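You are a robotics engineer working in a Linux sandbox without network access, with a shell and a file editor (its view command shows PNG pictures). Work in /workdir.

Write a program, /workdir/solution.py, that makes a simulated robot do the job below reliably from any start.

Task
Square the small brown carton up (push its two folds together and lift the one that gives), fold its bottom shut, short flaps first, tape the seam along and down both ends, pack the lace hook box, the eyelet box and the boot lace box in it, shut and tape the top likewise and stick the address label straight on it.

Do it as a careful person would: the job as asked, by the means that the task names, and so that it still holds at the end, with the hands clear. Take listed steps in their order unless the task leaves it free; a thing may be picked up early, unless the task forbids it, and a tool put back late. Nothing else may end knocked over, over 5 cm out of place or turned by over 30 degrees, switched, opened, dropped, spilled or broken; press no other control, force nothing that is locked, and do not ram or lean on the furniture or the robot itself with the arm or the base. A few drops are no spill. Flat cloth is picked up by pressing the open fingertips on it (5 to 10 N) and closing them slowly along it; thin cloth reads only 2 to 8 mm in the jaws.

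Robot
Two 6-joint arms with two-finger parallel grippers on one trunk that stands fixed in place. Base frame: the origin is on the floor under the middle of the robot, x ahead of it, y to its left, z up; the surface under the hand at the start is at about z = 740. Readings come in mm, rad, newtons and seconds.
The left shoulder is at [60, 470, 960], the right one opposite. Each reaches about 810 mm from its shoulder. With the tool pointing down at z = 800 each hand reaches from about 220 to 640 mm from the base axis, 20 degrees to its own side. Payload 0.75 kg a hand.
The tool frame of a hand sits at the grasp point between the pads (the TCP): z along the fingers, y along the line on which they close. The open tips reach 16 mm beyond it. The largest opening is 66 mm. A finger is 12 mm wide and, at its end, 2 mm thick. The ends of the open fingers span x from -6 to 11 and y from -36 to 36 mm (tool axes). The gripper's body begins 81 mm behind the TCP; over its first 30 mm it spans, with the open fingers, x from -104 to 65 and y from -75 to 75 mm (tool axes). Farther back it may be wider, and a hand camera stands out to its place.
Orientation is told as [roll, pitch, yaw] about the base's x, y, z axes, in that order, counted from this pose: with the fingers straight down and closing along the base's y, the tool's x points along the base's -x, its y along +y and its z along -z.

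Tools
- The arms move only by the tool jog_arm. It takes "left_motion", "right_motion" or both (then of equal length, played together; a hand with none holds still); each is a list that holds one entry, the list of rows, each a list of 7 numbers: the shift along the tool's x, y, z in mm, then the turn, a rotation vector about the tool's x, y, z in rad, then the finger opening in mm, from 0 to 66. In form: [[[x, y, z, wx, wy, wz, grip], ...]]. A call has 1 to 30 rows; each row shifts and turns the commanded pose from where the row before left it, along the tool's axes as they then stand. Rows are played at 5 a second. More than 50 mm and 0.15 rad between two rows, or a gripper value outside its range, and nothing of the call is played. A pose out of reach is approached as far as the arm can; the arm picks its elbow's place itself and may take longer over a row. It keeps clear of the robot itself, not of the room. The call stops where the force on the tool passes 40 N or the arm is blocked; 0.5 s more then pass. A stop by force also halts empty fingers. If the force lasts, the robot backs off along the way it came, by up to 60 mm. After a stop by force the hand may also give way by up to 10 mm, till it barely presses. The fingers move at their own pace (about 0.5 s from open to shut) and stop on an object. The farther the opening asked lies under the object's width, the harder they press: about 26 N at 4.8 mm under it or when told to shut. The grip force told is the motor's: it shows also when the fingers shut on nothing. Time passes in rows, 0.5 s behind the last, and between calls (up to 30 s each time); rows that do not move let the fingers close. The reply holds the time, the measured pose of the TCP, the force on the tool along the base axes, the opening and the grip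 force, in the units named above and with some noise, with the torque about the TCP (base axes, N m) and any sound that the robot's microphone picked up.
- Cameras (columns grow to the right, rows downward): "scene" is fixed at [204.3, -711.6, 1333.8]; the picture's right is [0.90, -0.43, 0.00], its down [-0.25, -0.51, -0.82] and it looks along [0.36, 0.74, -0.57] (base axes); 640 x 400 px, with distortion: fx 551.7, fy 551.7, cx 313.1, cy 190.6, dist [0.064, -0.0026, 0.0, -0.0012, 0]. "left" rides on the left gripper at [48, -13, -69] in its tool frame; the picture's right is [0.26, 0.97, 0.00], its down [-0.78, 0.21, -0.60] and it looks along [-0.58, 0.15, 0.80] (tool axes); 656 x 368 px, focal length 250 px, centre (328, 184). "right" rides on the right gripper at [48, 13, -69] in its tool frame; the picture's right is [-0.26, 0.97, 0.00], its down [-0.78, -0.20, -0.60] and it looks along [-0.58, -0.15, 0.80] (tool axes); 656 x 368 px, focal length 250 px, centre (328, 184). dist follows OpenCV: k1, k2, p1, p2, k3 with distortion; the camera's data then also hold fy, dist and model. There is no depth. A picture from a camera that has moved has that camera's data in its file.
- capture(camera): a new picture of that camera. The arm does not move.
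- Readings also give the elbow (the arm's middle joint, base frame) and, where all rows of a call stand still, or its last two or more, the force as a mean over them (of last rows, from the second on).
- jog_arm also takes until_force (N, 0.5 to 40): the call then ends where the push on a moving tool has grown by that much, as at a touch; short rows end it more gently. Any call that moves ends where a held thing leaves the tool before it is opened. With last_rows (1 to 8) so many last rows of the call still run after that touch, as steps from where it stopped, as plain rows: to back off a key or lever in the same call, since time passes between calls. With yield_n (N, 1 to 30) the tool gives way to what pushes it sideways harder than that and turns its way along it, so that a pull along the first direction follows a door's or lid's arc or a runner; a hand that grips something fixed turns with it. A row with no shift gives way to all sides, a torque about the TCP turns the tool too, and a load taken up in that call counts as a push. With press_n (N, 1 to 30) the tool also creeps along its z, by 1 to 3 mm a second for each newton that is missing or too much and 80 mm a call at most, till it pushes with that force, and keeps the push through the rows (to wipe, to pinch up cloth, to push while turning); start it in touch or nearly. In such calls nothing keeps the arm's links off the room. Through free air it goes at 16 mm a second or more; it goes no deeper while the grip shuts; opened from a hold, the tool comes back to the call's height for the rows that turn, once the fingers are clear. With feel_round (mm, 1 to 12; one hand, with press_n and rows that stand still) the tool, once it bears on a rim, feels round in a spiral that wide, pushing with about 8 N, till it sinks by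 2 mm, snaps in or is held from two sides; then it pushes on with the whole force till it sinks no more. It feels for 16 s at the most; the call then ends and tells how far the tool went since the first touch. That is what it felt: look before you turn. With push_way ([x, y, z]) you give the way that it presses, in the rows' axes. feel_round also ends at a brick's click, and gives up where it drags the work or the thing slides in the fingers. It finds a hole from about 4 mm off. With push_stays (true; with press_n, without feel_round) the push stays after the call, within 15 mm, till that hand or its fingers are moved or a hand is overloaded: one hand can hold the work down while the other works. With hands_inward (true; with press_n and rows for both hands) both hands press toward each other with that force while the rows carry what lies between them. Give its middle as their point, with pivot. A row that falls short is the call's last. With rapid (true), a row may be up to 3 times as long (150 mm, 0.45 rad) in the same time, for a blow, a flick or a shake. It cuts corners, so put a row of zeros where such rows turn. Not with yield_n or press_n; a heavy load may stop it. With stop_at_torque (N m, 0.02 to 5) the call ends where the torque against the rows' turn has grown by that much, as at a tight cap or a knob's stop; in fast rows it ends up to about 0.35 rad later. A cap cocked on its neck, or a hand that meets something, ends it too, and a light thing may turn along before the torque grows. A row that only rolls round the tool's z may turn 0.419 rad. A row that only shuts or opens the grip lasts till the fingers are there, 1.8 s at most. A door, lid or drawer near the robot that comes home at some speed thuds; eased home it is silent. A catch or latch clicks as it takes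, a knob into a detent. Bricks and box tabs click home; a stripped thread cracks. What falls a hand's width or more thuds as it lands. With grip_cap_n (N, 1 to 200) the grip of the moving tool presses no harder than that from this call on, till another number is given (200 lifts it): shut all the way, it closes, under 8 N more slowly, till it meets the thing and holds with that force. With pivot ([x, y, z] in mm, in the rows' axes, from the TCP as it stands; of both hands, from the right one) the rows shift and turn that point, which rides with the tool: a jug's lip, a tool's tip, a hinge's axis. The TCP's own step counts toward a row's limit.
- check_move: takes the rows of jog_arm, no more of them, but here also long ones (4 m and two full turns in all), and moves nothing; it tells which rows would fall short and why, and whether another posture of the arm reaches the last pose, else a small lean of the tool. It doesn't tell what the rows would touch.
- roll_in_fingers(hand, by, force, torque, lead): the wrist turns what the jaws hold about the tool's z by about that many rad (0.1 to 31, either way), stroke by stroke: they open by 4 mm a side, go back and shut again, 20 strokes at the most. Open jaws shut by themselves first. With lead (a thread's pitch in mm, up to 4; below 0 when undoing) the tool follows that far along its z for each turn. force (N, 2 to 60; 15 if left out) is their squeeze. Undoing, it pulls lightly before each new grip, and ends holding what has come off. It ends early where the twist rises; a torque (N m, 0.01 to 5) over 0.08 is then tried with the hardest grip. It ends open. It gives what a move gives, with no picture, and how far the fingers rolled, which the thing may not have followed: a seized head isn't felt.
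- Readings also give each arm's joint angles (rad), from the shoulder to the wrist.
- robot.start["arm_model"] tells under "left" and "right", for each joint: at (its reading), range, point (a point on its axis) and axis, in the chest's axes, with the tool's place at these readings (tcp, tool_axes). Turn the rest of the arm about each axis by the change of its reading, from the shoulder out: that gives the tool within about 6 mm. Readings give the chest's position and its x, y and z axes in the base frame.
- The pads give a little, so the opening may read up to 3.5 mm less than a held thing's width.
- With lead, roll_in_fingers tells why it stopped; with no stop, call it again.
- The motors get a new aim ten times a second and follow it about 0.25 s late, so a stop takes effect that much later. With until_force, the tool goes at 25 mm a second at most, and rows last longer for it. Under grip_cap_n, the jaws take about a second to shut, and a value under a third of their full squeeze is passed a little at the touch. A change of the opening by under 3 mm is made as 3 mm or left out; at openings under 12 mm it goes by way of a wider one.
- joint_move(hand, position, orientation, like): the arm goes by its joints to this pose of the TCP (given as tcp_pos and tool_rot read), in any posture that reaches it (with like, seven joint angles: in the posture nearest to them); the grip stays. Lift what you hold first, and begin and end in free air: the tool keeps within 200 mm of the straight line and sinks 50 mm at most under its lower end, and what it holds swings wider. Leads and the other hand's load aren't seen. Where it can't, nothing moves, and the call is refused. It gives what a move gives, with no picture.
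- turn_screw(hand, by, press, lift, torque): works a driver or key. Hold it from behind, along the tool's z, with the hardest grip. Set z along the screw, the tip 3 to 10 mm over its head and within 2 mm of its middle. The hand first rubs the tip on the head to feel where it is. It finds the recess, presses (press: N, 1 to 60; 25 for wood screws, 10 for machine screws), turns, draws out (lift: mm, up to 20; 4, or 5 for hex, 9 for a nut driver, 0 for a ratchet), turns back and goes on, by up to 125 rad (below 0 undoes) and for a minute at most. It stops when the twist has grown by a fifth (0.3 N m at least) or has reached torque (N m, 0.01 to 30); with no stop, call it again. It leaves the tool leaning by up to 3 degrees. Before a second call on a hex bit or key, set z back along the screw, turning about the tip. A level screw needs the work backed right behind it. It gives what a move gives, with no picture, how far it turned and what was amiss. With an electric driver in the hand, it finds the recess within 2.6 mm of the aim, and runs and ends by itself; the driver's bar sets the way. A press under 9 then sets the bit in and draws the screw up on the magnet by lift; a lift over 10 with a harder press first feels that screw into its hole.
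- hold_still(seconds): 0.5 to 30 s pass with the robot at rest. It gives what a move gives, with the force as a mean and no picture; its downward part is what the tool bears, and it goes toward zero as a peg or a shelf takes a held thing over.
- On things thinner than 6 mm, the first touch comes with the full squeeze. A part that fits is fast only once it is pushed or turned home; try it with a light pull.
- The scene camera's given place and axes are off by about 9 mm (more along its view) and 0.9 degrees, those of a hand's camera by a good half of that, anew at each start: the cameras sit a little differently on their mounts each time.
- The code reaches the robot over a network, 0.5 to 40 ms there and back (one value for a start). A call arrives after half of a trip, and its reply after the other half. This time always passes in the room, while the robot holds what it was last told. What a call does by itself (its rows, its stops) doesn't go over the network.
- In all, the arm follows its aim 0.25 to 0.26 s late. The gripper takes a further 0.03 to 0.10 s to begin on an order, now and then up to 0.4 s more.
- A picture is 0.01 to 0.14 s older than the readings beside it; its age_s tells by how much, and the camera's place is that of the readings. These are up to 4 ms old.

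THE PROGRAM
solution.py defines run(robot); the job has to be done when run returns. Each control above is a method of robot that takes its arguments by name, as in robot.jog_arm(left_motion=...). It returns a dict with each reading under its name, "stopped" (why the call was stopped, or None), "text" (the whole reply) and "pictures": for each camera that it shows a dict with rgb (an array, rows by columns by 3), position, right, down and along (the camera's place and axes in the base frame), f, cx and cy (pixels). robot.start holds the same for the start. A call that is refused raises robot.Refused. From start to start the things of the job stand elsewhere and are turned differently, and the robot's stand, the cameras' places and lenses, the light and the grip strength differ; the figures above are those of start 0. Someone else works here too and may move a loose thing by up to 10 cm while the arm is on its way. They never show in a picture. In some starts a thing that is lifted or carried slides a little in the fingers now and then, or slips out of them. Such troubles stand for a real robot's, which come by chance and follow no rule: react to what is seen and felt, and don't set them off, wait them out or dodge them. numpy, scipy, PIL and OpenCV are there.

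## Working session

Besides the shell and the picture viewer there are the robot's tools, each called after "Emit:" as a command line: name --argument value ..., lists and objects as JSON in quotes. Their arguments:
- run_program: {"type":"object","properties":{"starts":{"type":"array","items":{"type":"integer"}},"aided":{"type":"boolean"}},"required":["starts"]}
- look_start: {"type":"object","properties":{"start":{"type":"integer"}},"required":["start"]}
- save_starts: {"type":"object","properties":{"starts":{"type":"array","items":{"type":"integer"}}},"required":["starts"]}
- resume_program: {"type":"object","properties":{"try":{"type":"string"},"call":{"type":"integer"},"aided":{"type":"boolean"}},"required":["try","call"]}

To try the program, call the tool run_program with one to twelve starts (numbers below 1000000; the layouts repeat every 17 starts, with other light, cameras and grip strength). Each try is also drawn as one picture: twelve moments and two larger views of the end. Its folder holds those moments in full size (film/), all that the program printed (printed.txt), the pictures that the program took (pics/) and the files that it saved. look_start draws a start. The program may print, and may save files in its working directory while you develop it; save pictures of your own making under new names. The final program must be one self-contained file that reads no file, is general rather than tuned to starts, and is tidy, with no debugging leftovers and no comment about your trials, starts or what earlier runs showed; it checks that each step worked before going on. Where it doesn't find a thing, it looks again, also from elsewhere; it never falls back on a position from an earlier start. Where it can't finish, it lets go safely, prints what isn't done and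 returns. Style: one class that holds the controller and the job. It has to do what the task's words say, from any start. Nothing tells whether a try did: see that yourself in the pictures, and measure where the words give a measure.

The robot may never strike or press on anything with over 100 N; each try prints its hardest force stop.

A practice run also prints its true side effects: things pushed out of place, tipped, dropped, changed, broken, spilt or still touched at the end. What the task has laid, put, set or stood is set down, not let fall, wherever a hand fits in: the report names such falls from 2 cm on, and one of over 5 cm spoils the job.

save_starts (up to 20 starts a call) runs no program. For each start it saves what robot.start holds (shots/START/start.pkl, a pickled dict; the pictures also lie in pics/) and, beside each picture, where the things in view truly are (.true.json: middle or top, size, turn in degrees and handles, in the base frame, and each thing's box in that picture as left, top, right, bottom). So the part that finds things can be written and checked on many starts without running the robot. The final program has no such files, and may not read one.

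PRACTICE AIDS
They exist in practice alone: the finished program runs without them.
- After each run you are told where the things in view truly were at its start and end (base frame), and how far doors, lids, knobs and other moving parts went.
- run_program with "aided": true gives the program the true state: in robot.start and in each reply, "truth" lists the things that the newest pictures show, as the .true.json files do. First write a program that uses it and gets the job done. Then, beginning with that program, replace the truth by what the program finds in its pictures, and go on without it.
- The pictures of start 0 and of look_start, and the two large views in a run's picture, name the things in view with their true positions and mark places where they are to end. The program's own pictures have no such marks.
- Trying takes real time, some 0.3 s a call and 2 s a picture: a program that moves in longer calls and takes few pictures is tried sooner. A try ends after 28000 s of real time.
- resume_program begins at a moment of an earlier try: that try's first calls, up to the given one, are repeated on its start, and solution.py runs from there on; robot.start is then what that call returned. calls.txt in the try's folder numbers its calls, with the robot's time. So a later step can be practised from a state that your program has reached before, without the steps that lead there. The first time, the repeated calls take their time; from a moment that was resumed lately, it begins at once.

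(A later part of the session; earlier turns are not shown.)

```bash
cd /workdir; sed -n 1,60p src/20_motion.py | head -5; sed -n 268,309p src/10_head.py; sed -n 1,8p src/20_motion.py; cat src/30_vision.py src/40_survey.py
```

```text
class Slipped(RuntimeError):
    """What the fingers held has left them."""

    beyond = np.abs(points[..., None, :, :] @ axes - middles[:, None] @ axes) - halves[:, None]
    return (np.linalg.norm(np.maximum(beyond, 0), axis=-1) + np.minimum(beyond.max(-1), 0)).min(-2)


def tube(skew, upper, lower):
    """The carton about its middle, long sides along x; flaps are listed from the -y side, anticlockwise."""
    corners = [X * LONG * a + level(skew) * SHORT * b for a, b in ((-1, -1), (1, -1), (1, 1), (-1, 1), (-1, -1))]
    parts = []
    for i, (a, b) in enumerate(zip(corners, corners[1:])):
        along, high = unit(b - a), HIGH - CARD * (i % 2)
        out = np.cross(along, Z)
        parts.append(a - Z * high + CORNERS @ [b - a, out * CARD, Z * 2 * high])
        for up, angle in ((Z, min(upper[i], 90)), (-Z, lower[i])):
            edges = [b - a - 3 * along, blend(up, -out, angle) * FLAP, blend(out, up, angle) * CARD]
            parts.append(a + 1.5 * along + up * high + CORNERS @ edges)
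    return parts


def lying_carton(at):
    """at: x, y and yaw of the wall on the table, and the angle to which the carton is open."""
    angle = np.clip(at[3], 0, 135)
    middle = np.r_[at[:2], TABLE + CARD] + blend(level(at[2]), Z, angle) * SHORT
    return placed(tube(angle, [0] * 4, [0] * 4), middle, yawed(at[2]) @ np.c_[X, Z, -Y])


def upturned_carton(at):
    """at: x, y, yaw, the angle of the corners, and the angles of the four flaps on top; it stands on the others."""
    return placed(tube(at[3], at[4:8], [0] * 4), np.r_[at[:2], TABLE + FLAP + HIGH], yawed(at[2]))


def upright_carton(at):
    return placed(tube(at[3], at[4:8], [90] * 4), np.r_[at[:2], TABLE + CARD + HIGH - 1], yawed(at[2]))


def resting(parts):
    """The shape of a rigid thing that stands level; at: x, y, yaw, z."""
    return lambda at: placed(parts, np.r_[at[:2], at[3]], yawed(at[2]))


GUN_GRASP = GUN_GRIP, pointing(0, 35 - GUN_DROOP)
GUN_BODY = [brick((-153.5, -27.5, -16), (-26, -10, 14)), drum(GUN_ROLL, 52.5, -24, 24),
            brick((-40, -63, -29), (153, 0, 27))]


class Slipped(RuntimeError):
    """What the fingers held has left them."""


class CartonPacker:
    """The controller of both arms, the cameras, and the job."""

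    # -------------------------------------------------------------------------------------------------- pictures

    def snap(self, camera):
        """A new picture, freed of distortion and of the camera's colour cast."""
        picture = self.robot.capture(camera=camera)['pictures'][camera]
        rgb = picture['rgb']
        place = picture['position'], np.c_[picture['right'], picture['down'], picture['along']]
        view = Record(camera=camera, f=picture['f'], centre=np.array([picture['cx'], picture['cy']]), scores={},
                      weight=1.0 if camera in SIDE else 0.35)
        if 'dist' in picture:
            matrix = np.array([[view.f, 0, picture['cx']], [0, picture['fy'], picture['cy']], [0, 0, 1]])
            rgb = cv2.undistort(rgb, matrix, np.array(picture['dist']), None, matrix * [1, view.f / picture['fy'], 1])
        if camera in SIDE:
            p, axes = self.read_pose(camera)
            point, turned = self.nominal.setdefault(camera, (axes.T @ (place[0] - p), axes.T @ place[1]))
            view.q = self.read_joints(camera, tip_at(place[0], place[1] @ turned.T, point))
        self.nominal.setdefault(camera, place)
        smooth = cv2.GaussianBlur(rgb.astype(np.float32), (0, 0), 0.8) + 4
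        view.chroma, view.bright = np.log(smooth[..., [0, 2]] / smooth[..., [1]]), smooth.max(2)
        mat = (view.chroma[..., 0] < -0.1) & (view.chroma[..., 1] < 0.05) & (view.bright > 60) & (view.bright < 250)
        known = self.mat_colour.setdefault(camera, [])
        view.white = 1.2 * np.median(view.bright[mat]) if mat.mean() > 0.03 else 190
        if mat.mean() > 0.03:
            known.append(np.median(view.chroma[mat], 0))
        view.chroma -= np.median(known, 0) if known else (-0.25, -0.2)
        return view

    def lens(self, view):
        """Where the camera truly was, and its axes."""
        mount, (p, axes) = self.mount[view.camera], self.nominal[view.camera]
        p, axes = p + mount[:3], turn(mount[3:]) @ axes
        if view.camera == 'scene':
            return p, axes
        tcp, tool = forward(view.camera, view.q + self.arm[view.camera].offset)
        return tcp + tool @ p, tool @ axes

    @staticmethod
    def project(view, lens, points):
        local = (points - lens[0]) @ lens[1]
        return view.centre + view.f * local[..., :2] / np.maximum(local[..., 2:], 1)

    @staticmethod
    def evidence(view, colours):
        """For each pixel: 1 where it has one of the colours, -1 where it has not, 0 where the dark robot may be."""
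        if colours not in view.scores:
            away = {name: np.min([np.hypot(view.chroma[..., 0] - a, view.chroma[..., 1] - b) for a, b in shades], 0)
                    for name, shades in COLOURS.items()}
            light, score = view.bright / view.white, -1

            def nearness(names):
                own, rest = ([away[name] for name in away if (name in names) == wanted] for wanted in (True, False))
                return np.clip((np.min(rest, 0) - np.min(own, 0)) / 0.25, -1, 1)

            grey = nearness({'white'})
            if set(colours) - {'white'}:
                score = nearness(set(colours) - {'white'}) * np.clip((view.bright - 32) / 22, 0, 1)
                score *= np.where(grey > 0, np.clip(10 * light - 4.5, 0, 1), 1)
            if 'white' in colours:
                score = np.maximum(score, np.minimum(grey, np.clip((light - 0.92) / 0.2, -(len(colours) == 1), 1)))
            view.scores[colours] = score.astype(np.float32)
        return view.scores[colours]

    def outlines(self, view, lens, parts):
        """The outline of each part in the picture, and each of its corners as a mix of the part's points."""
        found = []
        for part in parts:
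            depth, mix = (part - lens[0]) @ lens[1][:, 2] - 12, np.eye(len(part))
            if depth.min() < 0:
                i, j = np.nonzero((depth[:, None] >= 0) & (depth < 0))
                t = (depth[i] / (depth[i] - depth[j]))[:, None]
                mix = np.vstack([mix[depth >= 0], mix[i] * (1 - t) + mix[j] * t])
            pixels = self.project(view, lens, mix @ part).astype(np.float32)
            hull = cv2.convexHull(pixels, returnPoints=False)[:, 0] if len(mix) else []
            found.append((pixels[hull], mix[hull]))
        return found

    @staticmethod
    def silhouette(view, outlines):
        mask = np.zeros(view.bright.shape, np.uint8)
        for pixels, _ in outlines:
            if len(pixels):
                cv2.fillConvexPoly(mask, np.round(pixels * 8).astype(np.int32), 1, shift=3)
        return mask

    def share(self, views, colours, parts):
        """Of the pixels in which the parts should show, the share that has the colours."""
        scores = np.concatenate([self.evidence(view, colours)[self.silhouette(
            view, self.outlines(view, self.lens(view), parts)) > 0] for view in views])
        return (scores > 0.3).sum() / max(20, (np.abs(scores) > 0.3).sum())

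    def edges(self, view, colours, parts, reach):
        """Pair points on the silhouette's rim with the picture's edges within this many pixels of them."""
        lens, points = self.lens(view), np.vstack(parts)
        outlines, first, mixes, normals = self.outlines(view, lens, parts), 0, [np.zeros((0, len(points)))], [[0, 0]]
        for part, (pixels, mix) in zip(parts, outlines):
            for i in range(len(pixels)):
                side = pixels[i] - pixels[i - 1]
                count = int(min(np.hypot(*side) / 5 + 0.6, 70))
                t = (np.arange(count)[:, None] + 0.5) / max(count, 1)
                mixes.append(np.zeros((count, len(points))))
                mixes[-1][:, first:first + len(part)] = mix[i - 1] * (1 - t) + mix[i] * t
                normals += [np.array([side[1], -side[0]]) / (np.hypot(*side) + 1e-9)] * count
            first += len(part)
        mix, normal = np.vstack(mixes), np.reshape(normals[1:], (-1, 2))
        pixel = self.project(view, lens, mix @ points)
        rim = map_coordinates(self.silhouette(view, outlines), (pixel + 1.8 * normal).T[::-1], order=0, cval=1) == 0
        mix, normal, pixel = mix[rim], normal[rim], pixel[rim]
        offsets = np.arange(-reach - 3, reach + 3.1, 0.5)
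        line = pixel[:, None] + normal[:, None] * offsets[:, None]
        profile = map_coordinates(self.evidence(view, colours), line.T[::-1], order=1).T
        window = np.lib.stride_tricks.sliding_window_view(profile, 13, axis=1)
        inner, outer = window[..., :5].mean(2), window[..., 8:].mean(2)
        fall = np.minimum(inner, -outer)
        best = (fall - 0.25 * np.abs(offsets[6:-6]) / reach - 0.3 * np.abs(window[..., 6])).argmax(1)
        each = np.arange(len(best))
        good = fall[each, best] > 0.4
        crossing = offsets[6 + best] + 0.25 * np.clip(window[each, best, 2:11].sum(1), -4, 4)
        middle = window[:, window.shape[1] // 2]
        in_sight = good | (np.minimum(np.abs(middle[:, 1]), np.abs(middle[:, 11])) > 0.5)
        return Record(view=view, mix=mix[good], normal=normal[good], in_sight=in_sight.sum(),
                      level=((pixel * normal).sum(1) + crossing)[good])

    def slips(self, edges, parts):
        """By how many pixels the rim of the parts lies off each edge."""
        pixels = self.project(edges.view, self.lens(edges.view), edges.mix @ np.vstack(parts))
        return (pixels * edges.normal).sum(1) - edges.level

    def align(self, views, colours, shape, guess, spread, reaches):
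        """Fit a shape's parameters to the edges; gives them, and the share of the rim in sight that lies on one."""
        free, at = np.flatnonzero(spread), np.array(guess, float)
        scale = np.array(spread, float)[free]

        def residuals(values):
            at[free] = values
            parts = shape(at)
            slips = [self.slips(edges, parts) * edges.view.weight / max(1, reach / 5) for edges in paired]
            soft = np.concatenate(slips)
            return np.r_[np.sign(soft) * np.sqrt(np.log1p(soft ** 2)), 2 * (values - np.take(guess, free)) / scale]

        for reach in reaches:
            paired = [self.edges(view, colours, shape(at), reach) for view in views]
            at[free] = least_squares(residuals, at[free].copy(), x_scale=scale, diff_step=None, max_nfev=12).x
        close = sum((np.abs(self.slips(edges, shape(at))) < 2).sum() * edges.view.weight for edges in paired)
        return at, close / max(25, sum(edges.in_sight * edges.view.weight for edges in paired))

    def climb(self, views, colours, shape, guess, spread):
        """Shift a shape's parameters step by step till it covers as much of its colours as it can."""
        lenses = [self.lens(view) for view in views]

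        def cover(at):
            parts = shape(at)
            return sum(view.weight * float(np.vdot(self.evidence(view, colours), self.silhouette(
                view, self.outlines(view, lens, parts)))) for view, lens in zip(views, lenses))

        at, best = np.array(guess, float), cover(guess)
        for size in (1, 0.5, 0.25, 0.12, 0.06):
            for _ in range(8):
                before = best
                for i, sign in product(np.flatnonzero(spread), (1, -1)):
                    trial = at + np.eye(len(at))[i] * sign * size * spread[i]
                    value = cover(trial)
                    if value > best + 15 * size:
                        at, best = trial, value
                if best == before:
                    break
        return at

    def plan_view(self, views, colours, z):
        """The evidence as it falls on a level plane over the table, in cells of 5 mm; also the cells' places."""
        cells = np.stack(np.meshgrid(np.arange(160, 720, 5.0), np.arange(-800, 520, 5.0), [z], indexing='ij'), 3)[:, :, 0]
        seen = np.array([map_coordinates(self.evidence(view, colours), self.project(
            view, self.lens(view), cells).T[::-1], order=1).T for view in views])
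        return seen.sum(0) / np.maximum(np.abs(seen).sum(0), 1), cells

    def scan(self, views, thing):
        """Search the table for the place and yaw at which a thing that shows all the marking colours fits best."""
        z = min(np.vstack(thing.shape(thing.at))[:, 2].max() - 3, TABLE + 80)
        seen, cells = self.plan_view(views, thing.colours, z)
        marked = [np.maximum(self.plan_view(views, (mark,), z)[0], 0) for mark in thing.marks]
        best = -np.inf, thing.at
        for yaw in thing.yaws:
            inside = np.zeros((121, 121), np.uint8)
            for part in thing.shape(np.r_[0, 0, yaw, thing.at[3:]]):
                cv2.fillConvexPoly(inside, cv2.convexHull(np.round(part[:, 1::-1] / 5 + 60).astype(np.int32)), 1)
            near = cv2.dilate(inside, np.ones((7, 7), np.uint8))
            match = cv2.filter2D(seen, -1, 1.5 * inside - 0.5 * near, borderType=cv2.BORDER_CONSTANT)
            for mark in marked:
                match *= np.minimum(1, cv2.filter2D(mark, -1, near / (0.15 * inside.sum())))
            if match.max() > best[0]:
                best = match.max(), np.r_[cells.reshape(-1, 3)[match.argmax(), :2], yaw, thing.at[3:]]
        return best[1]

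    def measure(self, views, thing, guess):
        """Fit a thing to the views, starting from a guess; gives the fit and its support."""
        rough = self.climb(views, thing.colours, thing.shape, guess, thing.spread)
        return self.align(views, thing.colours, thing.shape, rough, thing.spread, (7, 4, 3))

    def vantage(self, hand, target, azimuth, dip, distance, roll=0):
        """The pose from which the hand's camera sees the target in this direction, clear of the fingers."""
        axes = pointing(azimuth, dip, roll) @ spin(1, np.radians(14))
        return tip_at(target - distance * pointing(azimuth, dip)[:, 2], axes, np.array([48, 13 * SIDE[hand], -69]))

    def peek(self, hand, target, azimuth, dip, distance):
        """A picture of the target from as near to this direction and distance as the arm gets."""
        changes = product((0, 15, -15, 35, -35, 60, -60, 90, -90), (0, 12, -12, 25, -25), (0, 40, -40, 90, 160),
                          (0, 30, -30, 70, -70))
        ranked = sorted(changes, key=lambda change: np.abs(change) @ [1, 1.2, 0.35, 0.5])
        self.prepare(hand, ((None, [self.vantage(hand, target, azimuth + a, dip + b, distance + c, roll)])
                            for a, b, c, roll in ranked), enough=20)
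        return self.snap(hand)

    # ---------------------------------------------------------------------------------------------------- survey

    def calibration_poses(self, hand, count):
        """Joint angles, as different from each other as can be, at which the hand's camera sees the flat carton."""
        carton, obstacles, usable = self.things['carton'].at, self.obstacles(), []
        for _ in range(2500):
            target = np.r_[carton[:2], TABLE] + yawed(carton[2]) @ self.random.uniform([-70, -80, 0], [210, 80, 0])
            pose = self.vantage(hand, target, *self.random.uniform([-180, 35, 200, -180], [180, 90, 430, 180]))
            q = inverse(hand, [pose], self.random.choice([1, -1]))
            if np.isfinite(q).all() and abs(q[0, 4]) > 0.3 and self.room(hand, q, obstacles)[0] > 25:
                usable.append(q[0])
        usable, chosen = np.array(usable), [self.arm[hand].goal]
        for _ in range(count):
            nearest = np.linalg.norm((usable[:, None] - chosen) * [2, 2, 2, 1, 1.5, 1], axis=2).min(1)
            chosen.append(usable[nearest.argmax()])
        for i in range(1, count):
            chosen[i:] = sorted(chosen[i:], key=lambda q: len(joint_line(chosen[i - 1], q)))
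        return chosen[1:]

    def calibrate(self, views):
        """Find the joints' offsets and the cameras' mounts from views of the flat carton; gives the fit's support."""
        carton = self.things['carton']

        def shape(values):
            self.mount = dict(zip(self.mount, values[3:21].reshape(3, 6).copy()))
            for hand, offset in zip(SIDE, np.radians(values[21:]).reshape(2, 6)):
                arm = self.arm[hand]
                arm.goal, arm.offset = arm.goal + offset - arm.offset, offset
            return carton.shape(np.r_[values[:3], carton.at[3]])

        spread = [40, 40, 8] + [15, 15, 15, 1.5, 1.5, 1.5] + [12, 12, 12, 1, 1, 1] * 2 + [2, 1, 1, 5, 5, 5] * 2
        values, support = self.align(views, carton.colours, shape, np.r_[carton.at[:3], np.zeros(30)], spread,
                                     (45, 30, 20, 12, 7, 4, 3))
        shape(values)
        carton.at[:3] = values[:3]
        return support

    def overview(self, hand, spread=0):
        """Pictures of a hand's half of the table, taken from a little elsewhere if a spread is given."""
        side, views = SIDE[hand], []
        for x, y in product((320, 490), [170 if hand == 'left' else -500]):
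            target = np.r_[[x, y] + self.random.normal(0, spread, 2), TABLE + 30]
            views.append(self.peek(hand, target, side * self.random.normal(12, spread), 70, 370))
        return views

    def add(self, name, shape, at, marks=(), more=(), spread=(12, 12, 8, 0), yaws=range(-90, 90, 10), bulk=None):
        """Enter a thing: its shape, the parameters of that and their spread, its colours, and what it fills."""
        self.things[name] = Record(shape=shape, at=np.array(at, float), spread=spread, marks=marks, colours=marks + more,
                                   yaws=yaws, bulk=bulk)
        return self.things[name]

    def recognise(self, name, views, guess):
        """Fit a thing to the views from this guess on, and take the fit if they bear it out."""
        thing = self.things[name]
        at, support = self.measure(views, thing, guess)
        if support > 0.45 and self.share(views, thing.colours, thing.shape(at)) > 0.6:
            thing.at = at
        return thing.at is at

    def find(self, name, views, hand):
        """Search the table for a thing; if these views do not show it well, look again from elsewhere."""
        for attempt in range(4):
            if self.recognise(name, views, self.scan(views, self.things[name])):
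                return
            views = self.overview(hand, 40) + (self.overview(other(hand), 40) if attempt else [])
        raise RuntimeError(f'the {name} was not found')

    def refresh(self, name, views, hand):
        """Measure a thing anew, or search for it if it has gone; gives how far it is from where it was thought."""
        thing = self.things[name]
        before = thing.at
        if not self.recognise(name, views, before):
            self.find(name, views, hand)
        return np.linalg.norm(thing.at[:2] - before[:2]) + 1.5 * abs(wrap(thing.at[2] - before[2], 180))

    def inspect(self, name, *hands, dip=50, distance=380):
        """Measure a thing with these hands' cameras and the scene camera; gives the views."""
        middle, views = np.vstack(self.things[name].shape(self.things[name].at)).mean(0), []
        for hand in hands:
            views.append(self.peek(hand, middle, bearing(middle - shoulder(hand)), dip, distance))
            self.park(hand)
        views.append(self.snap('scene'))
        self.refresh(name, views, hands[0])
        return views

    def reach_for(self, hand, name, way, choices, opening, ignore=()):
        """Go to the start of the best way to a thing, and again as long as it is then seen elsewhere; gives the way."""
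        for _ in range(4):
            choice = self.prepare(hand, ((choice, way(*choice)) for choice in choices), (name, *ignore), opening)
            goal = self.arm[hand].goal
            if self.refresh(name, [self.snap(hand)], hand) < 15 and self.arm[hand].goal is goal:
                return way(*choice)
        raise RuntimeError(f'the {name} does not stay in its place')

    def survey(self):
        """Calibrate on the flat carton, then find everything else."""
        self.add('unknown', resting([block((520, 1400, 85))]), (450, -100, 0, TABLE))
        for camera in self.mount:
            self.snap(camera)
        for hand in SIDE:
            self.park(hand)
        carton = self.add('carton', lying_carton, (400, 0, 0, 2), ('card',), ('amber',), yaws=range(-175, 0, 5))
        for _ in range(3):
            views = [self.snap('scene')]
            self.find('carton', views, 'right')
            for hand in SIDE:
                for q in self.calibration_poses(hand, 11):
                    with suppress(RuntimeError):
                        self.travel(hand, q)
                        views.append(self.snap(hand))
                self.park(hand)
            views.append(self.snap('scene'))
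            before, after = (self.measure([view], carton, carton.at)[0] for view in (views[0], views[-1]))
            if np.abs(before - after).max() < 4 and self.calibrate(views[:-1]) > 0.7:
                break
        else:
            raise RuntimeError('the cameras could not be calibrated')
        left, right = self.overview('left') + views[-1:], self.overview('right') + views[-1:]
        for name, (colour, size) in GOODS.items():
            self.add(name, resting([block(size)]), (400, 0, 0, TABLE + BOARD[2]), (colour, 'white'))
            self.find(name, left, 'left')
        board = self.add('board', resting([block(BOARD)]), (400, 0, 0, TABLE), ('card',))
        board.at = self.measure(left, board, np.r_[self.things['eyelet box'].at[:3], TABLE])[0]
        self.add('label', resting([block(LABEL)]), (400, 0, 0, TABLE + FEEDER[2]), ('white',),
                 bulk=resting([block(LABEL), block(FEEDER, 25) - Z * FEEDER[2]]))
        self.find('label', left, 'left')
        self.add('tape gun', resting(GUN_BODY[:2]), (400, 0, 0, TABLE + 29), ('red', 'amber'), ('cloth',),
                 yaws=range(-180, 180, 10), bulk=resting(GUN_BODY))
        self.find('tape gun', right, 'right')
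        del self.things['unknown']
```

```bash
cd /workdir; cat src/50_square.py
```

```text
    # ----------------------------------------------------------------------------------- squaring and standing up

    def by_lying(self, along, up):
        """A point by the lying carton: from the middle of its lower wall toward its right fold, and over the table."""
        at = self.things['carton'].at
        return np.r_[at[:2], TABLE + up] + along * level(at[2])

    def lower_finger(self, along, up, axes, out):
        """The pose that has the end of the lower finger, this far off the tool's axis, at a point by the carton."""
        return tip_at(self.by_lying(along, up), axes, FINGERTIP - Y * out * np.sign(axes[2, 1]))

    def stop_way(self, heading, dip, roll):
        """How the shut left fingers come to stand on the table, with their upper edge against the left fold."""
        axes = pointing(self.things['carton'].at[2] + heading, dip, roll)
        return [self.lower_finger(along, up, axes, 2.5) for along, up in ((-140, 95), (-114, 12), (-104, 0))]

    def hook(self, roll, angle, out=0, dx=0, dz=0):
        """The pose of the right fingertip at the right fold, or this far out from it, with the carton thus open."""
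        along, up, _ = blend(X, Y, angle) * (2 * SHORT + 1 + out)
        axes = pointing(self.things['carton'].at[2] + 180, 65, roll)
        return self.lower_finger(LONG + along + dx, CARD + up + dz, axes, 20)

    def hook_way(self, roll):
        first = self.things['carton'].at[3]
        return [self.hook(roll, first, 15, 0, 85), self.hook(roll, first, 11)] + [
            self.hook(roll, angle) for angle in np.linspace(first, 133, 6)]

    def squaring_room(self, enough):
        """The least room that hands and carton would have in squaring it and standing it up, where it lies."""
        at, ignore = self.things['carton'].at, ('carton', 'table', *SIDE)
        room = self.leeway(lying_carton(np.r_[at[:3], 133]), 'carton', fixtures=False)
        for hand, way, choices, opening in (('right', self.hook_way, ROLLS, 40), ('left', self.stop_way, STOPS, 0),
                                            ('right', self.raising_way, RAISINGS, 52)):
            if room >= enough:
                options = ((choice, way(*choice)) for choice in choices)
                room = min(room, self.choose(hand, options, ignore, opening, enough).room)
        return room

    def roomy_place(self):
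        """The nearest place for the flat carton that leaves good room to work, or else as much as there is."""
        here = self.things['carton'].at
        places = [np.array([*place, here[3]], float)
                  for place in product(range(340, 480, 15), range(-240, -50, 15), range(-111, -68, 7))]
        places.sort(key=lambda at: np.linalg.norm((at - here) * [1, 1, 3, 0]))
        for enough, at in product((16, 10, 5, 0), places):
            with self.supposing('carton', at):
                if self.leeway(lying_carton(at), 'carton') > enough and self.squaring_room(enough) >= enough:
                    return at
        raise RuntimeError('there is no room to square the carton')

    def slide_flat(self):
        """Press both right fingertips on the flat carton and slide it to where there is room to work on it."""
        carton, goal = self.things['carton'], self.roomy_place()

        def way(heading, dip):
            pose = tip_at(np.array([SHORT, 0, 3 * CARD]), pointing(heading, dip))
            start, end = (absolute((np.r_[at[:2], TABLE], yawed(at[2])), pose) for at in (carton.at, goal))
            return [shifted(start, 130 * Z), start, end, shifted(end, 40 * Z)]

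        _, start, end, above = self.reach_for('right', 'carton', way, list(product((90, 135), (86, 80))), 66, ['table'])
        self.move(right=shifted(start, 12 * Z))
        self.move(4, 3, right=(*start, -9 * Z))
        self.move(8, right=(*end, 4 * unit(end[0] - start[0]) - 9 * Z))
        self.move(4, 3, right=end)
        carton.at = goal
        self.move(8, right=above)
        self.inspect('carton', 'right')

    def break_open(self, roll, height):
        """Push the flat carton's folds together and lift the right one, which gives only if met at its crease."""
        carton, along = self.things['carton'], level(self.things['carton'].at[2])
        stop = self.aim('left')
        self.move(4, 2, right=(*self.hook(roll, 0, 10, 0, -CARD), -8 * Z))
        table = self.miss('right')[2]
        self.move(3, right=self.hook(roll, 0, 8, 0, table + height - CARD))
        self.settle('right', within=0.5)
        for angle, force in ((0, 6), (0, 22), (17, 22), (35, 10)):
            rise = 0 if angle else height - CARD
            self.move(5, 4, left=(*stop, force * along - 6 * Z),
                      right=(*self.hook(roll, angle, 0, 0, table + rise), -force * along))
            spare = (self.miss('right') - self.miss('left')) @ along
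            if (angle, force) == (0, 6):
                carton.at[:2] += np.clip(spare + 1, -8, 8) * along[:2]
            elif spare < -10:
                self.move(5, right=self.hook(roll, angle, 0, 0, 25), left=shifted(stop, 15 * Z))
                return False
        if spare > 7:
            self.move(5, right=(*self.hook(roll, 2, 0, 0, table), -10 * along), left=(*stop, 10 * along))
            self.move(5, right=self.hook(roll, 2, 10, 0, table), left=shifted(stop, -5 * along))
        return spare <= 7

    def square_up(self):
        """Open the flat carton, and lean it over the other way till its creases let it stand square."""
        carton, heights = self.things['carton'], [9.5, 10.5, 8.5, 9.5, 11.5, 7.5, 9.5]
        carton.spread = (12, 12, 5, 20)
        while carton.at[3] < 84:
            if not heights:
                raise RuntimeError('the carton does not open square')
            for enough in (8, 4, 0):
                if carton.at[3] < 8 and self.squaring_room(enough) < enough:
                    self.slide_flat()
            self.reach_for('left', 'carton', self.stop_way, STOPS, 0, ['table'])
            roll, = self.prepare('right', ((choice, self.hook_way(*choice)) for choice in ROLLS), ('carton', 'table'), 40)
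            if self.refresh('carton', [self.snap('right'), self.snap('left')], 'right') < 15:
                self.open_carton(roll, heights.pop(0))
            self.inspect('carton', 'right')

    def open_carton(self, roll, height):
        carton = self.things['carton']
        axes, angle = self.aim('left')[1], carton.at[3]
        self.move(left=self.lower_finger(-114, 12, axes, 2.5), right=self.hook(roll, angle, 11, 0, 8))
        self.settle(*SIDE)
        self.move(4, left=(*self.lower_finger(-112, 0, axes, 2.5), -5 * Z))
        self.move(4, left=self.lower_finger(-104, self.miss('left')[2] - 1, axes, 2.5))
        if angle > 8 or self.break_open(roll, height):
            self.move(5, left=self.aim('left'), right=self.hook(roll, angle if angle > 8 else 35, 0, -8))
            self.play(right=[self.hook(roll, a, 0, -7) for a in np.linspace(max(angle, 35), 82, 13)])
            self.move(3, right=self.hook(roll, 82, 0, -6, -6))
            carton.at[3] = 90
            self.nudge('left', 15 * unit(Z - axes[:, 2]))
            self.withdraw('left', 190)
            self.play(right=[self.hook(roll, a, 0, -9, -6) for a in np.linspace(82, 130, 13)])
            self.wait(30)
            self.play(right=[self.hook(roll, a, 0, -9, np.interp(a, (70, 100, 130), (12, 0, -6)))
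                             for a in range(125, 69, -5)])
            self.nudge('right', 40 * Z)
        else:
            self.withdraw('left')
        self.withdraw('right', 70)
        self.park('left')

    @staticmethod
    def pinch(crease, yaw, pitch, heading=0, aside=0, back=38):
        """The pose of the fingers on a long flap; it rises by this pitch from its crease, toward the carton's right."""
        axes = yawed(yaw - 90) @ spin(1, np.radians(pitch))
        return tip_at(crease + axes @ [-back, aside, 0], axes @ pointing(heading, 0, -90), 3 * X)

    @staticmethod
    def right_crease(spot, rim):
        return np.r_[spot[:2], rim] + (SHORT + CARD / 2) * level(spot[2] - 90)

    def free_spot(self, spot, shape, ways=lambda at: []):
        """The place near this one where the standing carton has room, and each (hand, opening, poses) of the ways."""
        best, found = -np.inf, None
        for shift in SHIFTS:
            at, cost = np.r_[np.add(spot[:2], shift), spot[2], 90, np.zeros(4)], np.hypot(*shift) / 12
            if 10 - cost > best:
                room = min(10, self.leeway(shape(at), 'carton') - 5)
                for hand, opening, poses in ways(at) if room - cost > best else []:
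                    if room - cost > best:
                        room = min(room, self.choose(hand, [(None, poses)], ('carton', *SIDE), opening).room)
                if room > -3 and room - cost > best:
                    best, found = room - cost, at
        if found is None:
            raise RuntimeError('there is no free place for the carton')
        return found

    def raising_way(self, heading, dip, early, spot=FOLDING_SPOT):
        """How the right hand takes the lying carton by its upper bottom flap and stands it on its top flaps."""
        yaw = self.things['carton'].at[2] + 180
        crease = self.by_lying(0, 2 * SHORT + 1.5 * CARD) + HIGH * level(yaw + 90)
        end = self.right_crease(spot, TABLE + FLAP + 2 * HIGH)
        rise = 40 * level(yaw - 90) * (1 - early) + early * (end - crease) * [1, 1, 0] + 90 * Z
        swing = [self.pinch(crease + rise * [t, t, np.sin(min(1, 1.6 * t) * np.pi / 2)], yaw, dip + (90 - dip) * t, heading)
                 for t in np.linspace(0, 1, 12)]
        before = shifted(swing[0], 62 * level(yaw + 90) - 3 * Z)
        rest = self.pinch(end, spot[2], 90, heading)
        return [shifted(before, 30 * Z), before, *swing, shifted(rest, 50 * Z), rest]

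    def carry_by_flap(self, way):
        """Shut the fingers on a flap at the way's first pose, carry the carton along it and let go."""
        self.move(12, right=way[0])
        self.settle('right')
        if not 1 < self.fingers('right', 0) < 7:
            raise RuntimeError('the fingers missed the flap')
        self.play(right=[pose for a, b in zip(way, way[1:-1]) for pose in between(a, b, 15, 4.5)])
        self.set_down('right', way[-1], 28)
        self.fingers('right', 36)

    def stand_up(self):
        """Stand the squared carton on its top flaps."""
        carton, spot = self.things['carton'], self.free_spot(FOLDING_SPOT, upturned_carton)
        way = self.reach_for('right', 'carton', self.raising_way, [(*choice, spot) for choice in RAISINGS], 52)
        self.move(right=way[1])
        self.carry_by_flap(way[2:])
        spot[3] = carton.at[3]
        self.stands(upturned_carton, spot, TABLE + FLAP + 2 * HIGH)
        self.nudge('right', -80 * self.aim('right')[1][:, 2])
        self.inspect('carton', 'right', 'left')

    def stands(self, shape, at, rim):
        """Note that the carton now stands with open flaps, whose long creases are at this height."""
        self.add('carton', shape, at, ('card',), ('amber',), (12, 12, 6, 5, 15, 15, 15, 15), range(-30, 150, 10)).rim = rim

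    def working_ways(self, at):
        """The tightest ways that the hands take at the carton if it stands here: in taping it and turning it over."""
        with self.supposing('carton', at):
            ways = [('right', 22, self.far_way(FAR_PITCHES[-1]) + self.near_way(NEAR_PITCHES[1])),
                    ('left', 50, [self.holding(-58, -2, 0, -35)[:2], self.holding(0, 55, 0, 0)[:2]])]
            if self.things['carton'].shape is upturned_carton:
                ways += self.turning_ways(np.r_[at[:2], TURNED_YAW])
            return ways

    def shift_carton(self, spot):
        """Lift the empty carton by a long flap and stand it on the free place nearest to the spot."""
        carton = self.things['carton']
        spot = self.free_spot(spot, carton.shape, self.working_ways)

        def way(heading):
            pitch = 90 - carton.at[4]
            start = self.pinch(self.right_crease(carton.at, carton.rim), carton.at[2], pitch, heading)
            end = self.pinch(self.right_crease(spot, carton.rim), spot[2], pitch, heading)
            return [shifted(start, -85 * start[1][:, 2]), start, shifted(start, 28 * Z), shifted(end, 28 * Z), end]

        self.carry_by_flap(self.reach_for('right', 'carton', way, [(0,), (15,), (-15,)], 36)[1:])
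        carton.at[:3] = spot[:3]
        self.nudge('right', -80 * self.aim('right')[1][:, 2])
        self.inspect('carton', 'right', 'left')
```

```bash
cd /workdir; cat src/60_shut.py
```

```text
    # ---------------------------------------------------------------------------------------------------- flaps

    def by_carton(self, along, across, up=0):
        """A point by the standing carton: from the middle of its upper creases toward its far end, left and up."""
        carton = self.things['carton']
        x, y, yaw, corner = carton.at[:4]
        return np.r_[x, y, carton.rim + up] + along * level(yaw) + across * level(yaw + corner)

    def on_flap(self, flap, angle, radius, axes, aside=0, gap=0):
        """The pose with the fingertips on the outside of a flap (right, far, left, near) that is folded this far."""
        inward = level(self.things['carton'].at[2] + 90 + 90 * flap)
        crease = self.by_carton(*((0, -SHORT), (LONG, 0), (0, SHORT), (-LONG, 0))[flap], -CARD * (flap % 2))
        face = blend(-inward, Z, angle)
        gap += CARD + 5 * abs(axes[:, 0] @ face)
        return tip_at(crease + aside * np.cross(inward, Z) + radius * blend(Z, inward, angle) + gap * face, axes)

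    def pushing(self, flap, angle, dips, roll, aside=0, gap=0):
        """The pose of a hand that folds a flap from behind; it dips more steeply as the flap goes down."""
        axes = pointing(self.things['carton'].at[2] + 90 + 90 * flap, np.interp(angle, (0, 90), dips), roll)
        return self.on_flap(flap, angle, np.interp(angle, (0, 90), (52, 47)), axes, aside, gap)

    def face_flaps(self, pushers, opening):
        """Bring each hand behind its flap; gives for each its pose as a function of the flap's angle."""
        poses = {}
        for hand, (flap, dips, rolls, aside) in pushers.items():
            first = min(self.things['carton'].at[4 + flap], 0)

            def way(roll):
                behind = self.pushing(flap, first, dips, roll, aside, 30)
                return [shifted(behind, 40 * Z), behind] + [self.pushing(flap, a, dips, roll, aside) for a in (0, 50, 100)]

            roll = self.prepare(hand, ((roll, way(roll)) for roll in rolls), ['carton'], opening)
            poses[hand] = partial(self.pushing, flap, dips=dips, roll=roll, aside=aside)
        self.move(**{hand: poses[hand](min(self.things['carton'].at[4 + pushers[hand][0]], 0), gap=12) for hand in poses})
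        self.settle(*poses)
        return poses

    def fold_both(self, poses, left, right):
        """Fold two flaps at once, each from one angle to another."""
        count = int(max(np.ptp(left), np.ptp(right)) / 5) + 2
        self.play(left=[poses['left'](a) for a in np.linspace(*left, count)],
                  right=[poses['right'](a) for a in np.linspace(*right, count)])

    def start_short_flaps(self):
        """Fold both short flaps in at once, since one hand alone would only push the empty carton away."""
        poses = self.face_flaps({'right': (3, (35, 42), (180, 0), 0), 'left': (1, (35, 42), (0, 180), 0)}, 40)
        self.fold_both(poses, (0, 95), (0, 95))
        self.wait(3)
        self.fold_both(poses, (95, 35), (95, 35))
        self.things['carton'].at[[5, 7]] = 50
        for hand in SIDE:
            self.withdraw(hand, 70)
            self.park(hand)
        self.inspect('carton', 'right')
        if min(self.things['carton'].at[[5, 7]]) < 25:
            raise RuntimeError('a short flap still stands')

    def crease_short_flap(self, flap):
        """Fold a short flap in and squeeze it toward its wall, so far that it springs back only to level."""
        carton = self.things['carton']

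        def pose(side, opening, inside, up):
            point = self.by_carton((2 - flap) * (LONG - inside + opening / 2), 20 * side, up - CARD)
            return tip_at(point, pointing(carton.at[2] + 90 * side, 83))

        ways = ((side, [pose(side, *station) for station in [(12, -34, 85), *CREASING]]) for side in (1, -1))
        side = self.prepare('right', ways, ['carton'], 12)
        self.move(right=pose(side, *CREASING[0]))
        self.settle('right')
        for station in CREASING[1:]:
            self.arm['right'].grip = float(station[0])
            self.move(5, right=pose(side, *station))
        self.fingers('right', 19)
        squeeze = self.wait(15)['right_grasp_force']
        self.fingers('right', 66)
        self.nudge('right', 40 * Z, 6)
        self.nudge('right', 90 * Z)
        if squeeze < 1.5:
            raise RuntimeError('the fingers missed the short flap')
        carton.at[4 + flap] = 90

    def crease_short_flaps(self):
        for flap, hands in ((1, ['right']), (3, SIDE)):
            self.crease_short_flap(flap)
            self.inspect('carton', *hands)

    def holding(self, along, across, up, heading, force=0):
        """The pose of the open left fingertips on the shut long flaps."""
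        axes = pointing(self.things['carton'].at[2] - 90 + heading, 35)
        return (*tip_at(self.by_carton(along, across, up), axes, FINGERTIP + 5 * X), -force * Z)

    def shut_long_flaps(self):
        """Fold the long flaps down, and leave the left hand on them with a fingertip on each."""
        carton = self.things['carton']
        poses = self.face_flaps({'right': (0, (45, 55), (180, 0), 10), 'left': (2, (38, 36), (0,), 35)}, 50)
        self.fold_both(poses, (0, 35), (0, 35))
        if max(np.linalg.norm(self.miss(hand)) for hand in SIDE) > 13:
            self.fold_both(poses, (35, -10), (35, -10))
            raise RuntimeError('a long flap catches on a short one')
        for left, right in (((35, 20), (35, 70)), ((20, 15), (70, 100)), ((15, 98), (100, 100))):
            self.fold_both(poses, left, right)
        self.move(8, left=self.holding(-55, 14, 0, -30))
        self.move(5, left=self.holding(-58, -2, 0, -35))
        self.move(5, 4, left=self.holding(-58, -2, 0, -35, 20))
        carton.at[4:8] = 90
        self.withdraw('right', 100)
        views = [self.peek('right', self.by_carton(0, 0, -40), carton.at[2] + 45, 45, 330), self.snap('scene')]
        if not self.recognise('carton', views, carton.at) or min(carton.at[[4, 6]]) < 75:
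            raise RuntimeError('the long flaps are not held shut')

    # --------------------------------------------------------------------------------------------------- taping

    def place_of(self, name):
        at = self.things[name].at
        return np.r_[at[:2], at[3]], yawed(at[2])

    def take_up(self, hand, name, grip, weight=0):
        """Note that the hand now holds a thing; grip is the tool's pose in the thing's axes."""
        arm = self.arm[hand]
        arm.held, arm.grasp = (name, self.things.pop(name)), grip
        thing = arm.held[1]
        points = (dots((thing.bulk or thing.shape)(np.zeros(4))) - grip[0]) @ grip[1]
        points = points[np.linalg.norm(points, axis=1) > 30]
        arm.spheres = np.c_[points, np.full(len(points), 3)][::len(points) // 150 + 1]
        arm.loads = [((GUN_ROLL - grip[0]) @ grip[1], weight * Z)]

    def put_down(self, hand):
        """Note that the hand holds its thing no longer; gives the thing."""
        arm = self.arm[hand]
        (name, thing), arm.held = arm.held, None
        arm.spheres, arm.loads, arm.tip = np.zeros((0, 4)), [], FINGERTIP
        self.things[name] = thing
        return thing

    def gun_way(self, dip):
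        """How the right hand takes the lying gun: so that the handle's end comes to bear under the gripper's body."""
        place = self.place_of('tape gun')
        return [absolute(place, (GUN_GRIP + off, pointing(0, dip))) for off in ([-30, 0, 75], [-18, 0, 10], 0, 90 * Z)]

    def fetch_gun(self):
        arm = self.arm['right']
        _, near, grasp, above = self.reach_for('right', 'tape gun', self.gun_way, [(35,)], 54)
        self.move(right=near)
        self.settle('right')
        self.move(10, right=grasp)
        self.settle('right')
        if not 16 < self.fingers('right', 0) < 28:
            raise RuntimeError("the fingers missed the gun's handle")
        self.take_up('right', 'tape gun', GUN_GRASP, GUN_WEIGHT)
        arm.tip = (GUN_ROLLER - GUN_GRIP) @ arm.grasp[1]
        self.move(12, right=above)

    def rolling(self, along, up, pitch, push=0, press=0):
        """The pose that has the gun's roller at this place on the seam's line, with the gun's nose down by pitch."""
        yaw = self.things['carton'].at[2]
        axes = yawed(yaw) @ spin(1, np.radians(pitch)) @ np.c_[X, Z, -Y]
        origin = self.by_carton(along, 0, CARD + up) - axes @ GUN_ROLLER
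        return (*absolute((origin, axes), GUN_GRASP), push * level(yaw) - press * Z)

    def far_way(self, pitch):
        """The gun's way from behind the carton up its far wall and onto the top."""
        stations = (WALL + 30, 10, 72), (WALL + 12, -47, pitch), (WALL - 18, -8, pitch + 2), (WALL + 3, 19, 74)
        return [self.rolling(*station)[:2] for station in stations]

    def near_way(self, pitch):
        """The gun's way along the top, down the near wall and away."""
        stations = ((84, 12, 68), (-88, 12, pitch + 4), (-WALL - 5, 16, pitch), (-WALL - 3, -56, pitch), (-WALL, -55, 52),
                    (-WALL - 20, -55, 52), (-WALL - 20, 40, 52))
        return [self.rolling(*station)[:2] for station in stations]

    def roll(self, *stations, step=6):
        for station in stations:
            self.move(step, 3, right=self.rolling(*station))

    def start_tape(self):
        """Press the roller on the far wall till the tape is heard to take, and roll it up and onto the top."""
        carton, along = self.things['carton'], level(self.things['carton'].at[2])
        ways = (((far, near), self.far_way(far) + self.near_way(near)) for near in NEAR_PITCHES for far in FAR_PITCHES)
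        pitch, _ = self.prepare('right', ways, ['carton', 'left'])
        self.move(12, right=self.rolling(WALL + 12, -47, pitch))
        self.settle('right')
        self.heard, width = '', self.width('right')
        for depth in range(0, 43, 3):
            self.move(3, 2, right=self.rolling(WALL - depth, depth / 4 - 48, pitch + 1 + depth / 5))
            if 'rip' in self.heard:
                break
        else:
            raise RuntimeError('the tape did not stick')
        depth += 4
        self.roll((WALL - depth, -8, pitch + depth / 5 - 2))
        # The load twists the gun in the fingers, which pries them open a little.
        twist = 3.7 + 18 * max(0, self.width('right') - width)
        carton.at[:2] += (self.miss('right') @ along + twist - depth) * along[:2]
        self.roll((WALL + 3, -8, 78), (WALL + 3, 20, 74), (82, 20, 68), (82, 12, 68, 0, 13), step=8)
        if self.miss('right')[2] < -13:
            raise RuntimeError('the roller did not get onto the top')

    def finish_tape(self):
        """With the left hand moved aside, roll the tape along the seam and down the near wall, and cut it there."""
        for station in ((-64, 0, 14, -35), (-68, 68, 19, -35), (-40, 70, 25, 0), (0, 55, 20, 0)):
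            self.move(12, left=self.holding(*station))
        self.move(6, left=self.holding(0, 55, 0, 0, 18))
        ways = ((pitch, self.near_way(pitch)) for pitch in NEAR_PITCHES)
        pitch = self.choose('right', ways, ['carton', 'left'], enough=6).choice
        self.roll((-20, 12, 55, 0, 13), (-88, 12, pitch + 4, 0, 13), step=8)
        self.roll((-92, 16, pitch + 2), (-WALL - 5, 14, pitch), (-WALL - 5, -20, pitch))
        self.roll((-WALL, -24, pitch, 9), (-WALL, -56, pitch, 9))
        whole, self.heard = 'snap' not in self.heard, ''
        for tipped in (51, 58, 66):
            if 'snap' not in self.heard:
                self.roll((-WALL, -56, tipped, 8), step=5)
        cut = 'snap' in self.heard
        self.roll((-WALL - 20, -55, 52), (-WALL - 20, 40, 52), step=12)
        self.move(6, left=self.holding(0, 55, 12, 0))
        self.withdraw('left')
        if not (whole and cut):
            raise RuntimeError('the tape was not cut' if whole else 'the tape tore on the way')

    def return_gun(self):
        """Lay the gun down where it was taken from."""
        arm = self.arm['right']
        at = arm.held[1].at
        rest = absolute((np.r_[at[:2], at[3]], yawed(at[2])), arm.grasp)
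        self.travel('right', self.choose('right', [(None, [shifted(rest, 90 * Z), rest])], ['table']).start)
        self.set_down('right', rest, 24)
        self.put_down('right')
        self.fingers('right', 54)
        self.move(10, right=shifted(rest, yawed(at[2]) @ [-18, 0, 10]))
        self.move(right=shifted(rest, yawed(at[2]) @ [-30, 0, 85]))

    def taped(self, views):
        """Whether tape shows along the seam and down the end walls, wherever one of the views faces them."""
        yaw = self.things['carton'].at[2]
        stations = [(along, CARD, Z) for along in range(-90, 91, 45)]
        stations += [(end * (LONG + CARD), -down, end * level(yaw)) for end in (1, -1) for down in (10, 28)]
        for along, up, normal in stations:
            points, contrasts = np.array([self.by_carton(along, across, up) for across in (-8, 8, -52, -44, 44, 52)]), []
            for view in views:
                lens = self.lens(view)
                pixels = self.project(view, lens, points).T[::-1]
                if unit(lens[0] - points[0]) @ normal > 0.4 and map_coordinates(view.bright, pixels, order=1).min() > 35:
                    amber = map_coordinates(cv2.blur(view.chroma[..., 0] - view.chroma[..., 1], (3, 3)), pixels, order=1)
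                    contrasts.append(amber[:2].min() - np.median(amber[2:]))
            if max(contrasts, default=1) < 0.15:
                return False
        return True

    def shut_and_tape(self):
        """Shut the flaps on top, as far as they are still open, and tape them."""
        carton = self.things['carton']
        if min(carton.at[[4, 6]]) < 75 and min(carton.at[[5, 7]]) < 75:
            self.crease_short_flaps()
        self.inspect('tape gun', 'right', dip=70, distance=330)
        if min(carton.at[[4, 6]]) < 75:
            self.shut_long_flaps()
        else:
            self.prepare('left', [(None, [self.holding(-58, -2, up, -35) for up in (60, 0)])], ['carton'], 50)
            self.move(8, left=self.holding(-58, -2, 5, -35))
            self.move(5, 4, left=self.holding(-58, -2, 0, -35, 20))
        self.fetch_gun()
        self.start_tape()
        self.finish_tape()
        self.return_gun()
        self.park('left')
        views = self.inspect('carton', 'right', 'left', dip=35)
        if min(carton.at[[4, 6]]) < 75 or not self.taped(views):
            raise RuntimeError('the tape does not cover the seam and both ends')

    # ---------------------------------------------------------------------------------------------- turning over

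    def clamping(self, hand, spot, part, lift, gap=0, force=0):
        """The pose of a hand on its long wall, when this part of the carton's half turn to the spot is done."""
        at = self.things['carton'].at
        yaw = at[2] + (spot[2] - at[2]) * part - 12 * np.sin(np.pi * part)
        inward = level(yaw + 90 * SIDE[hand])
        turned = turn(180 * part * level(yaw - 90))
        low = (brick((-LONG - CARD, 0, -FLAP - 36), (LONG + CARD, 0, 68.5)) @ (turned @ yawed(yaw)).T)[:, 2].min()
        middle = np.r_[at[:2] + (spot[:2] - at[:2]) * part, TABLE - low + lift]
        if hand == 'left':
            axes = pointing(yaw - 90, 10)
        else:
            axes = frame(blend(inward, -turned[:, 2], 10 - 20 * part), turned[:, 2])
        return (*tip_at(middle - inward * (SHORT + CARD + gap + 5 * abs(axes[:, 0] @ inward)), axes), force * inward)

    def turning_ways(self, spot):
        ways = []
        for hand, opening in (('right', 56), ('left', 0)):
            beside = self.clamping(hand, spot, 0, 0, 25)
            turning = [self.clamping(hand, spot, part, 22) for part in np.linspace(0, 1, 9)]
            ways.append((hand, opening, [shifted(beside, 60 * Z), beside, *turning, self.clamping(hand, spot, 1, 0, 20)]))
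        return ways

    def turn_over(self):
        """Clamp the carton between both hands and turn it end over end; the shut left fingers are its pivot."""
        spot = self.free_spot((*self.things['carton'].at[:2], TURNED_YAW), upright_carton, self.turning_ways)

        def both(*where):
            return {hand: self.clamping(hand, spot, *where) for hand in SIDE}

        for hand, opening, way in self.turning_ways(spot):
            self.prepare(hand, [(None, way)], ['carton'], opening)
        self.move(**both(0, 0, 25))
        self.settle(*SIDE)
        self.move(8, **both(0, 0, 1))
        self.move(8, 4, **both(0, 0, 0, 18))
        self.move(5, **both(0, 22, 0, 18))
        self.play(**{hand: [self.clamping(hand, spot, t, 22, 0, 18) for t in np.linspace(0, 1, 46)] for hand in SIDE})
        self.move(4, **both(1, -1, 0, 18))
        self.move(4, 3, **both(1, -1))
        self.move(10, **both(1, 0, 20))
        self.stands(upright_carton, spot, TABLE + CARD + 2 * HIGH - 1)
        for hand in SIDE:
            self.nudge(hand, 130 * Z)
        self.inspect('carton', 'right', 'left')
```

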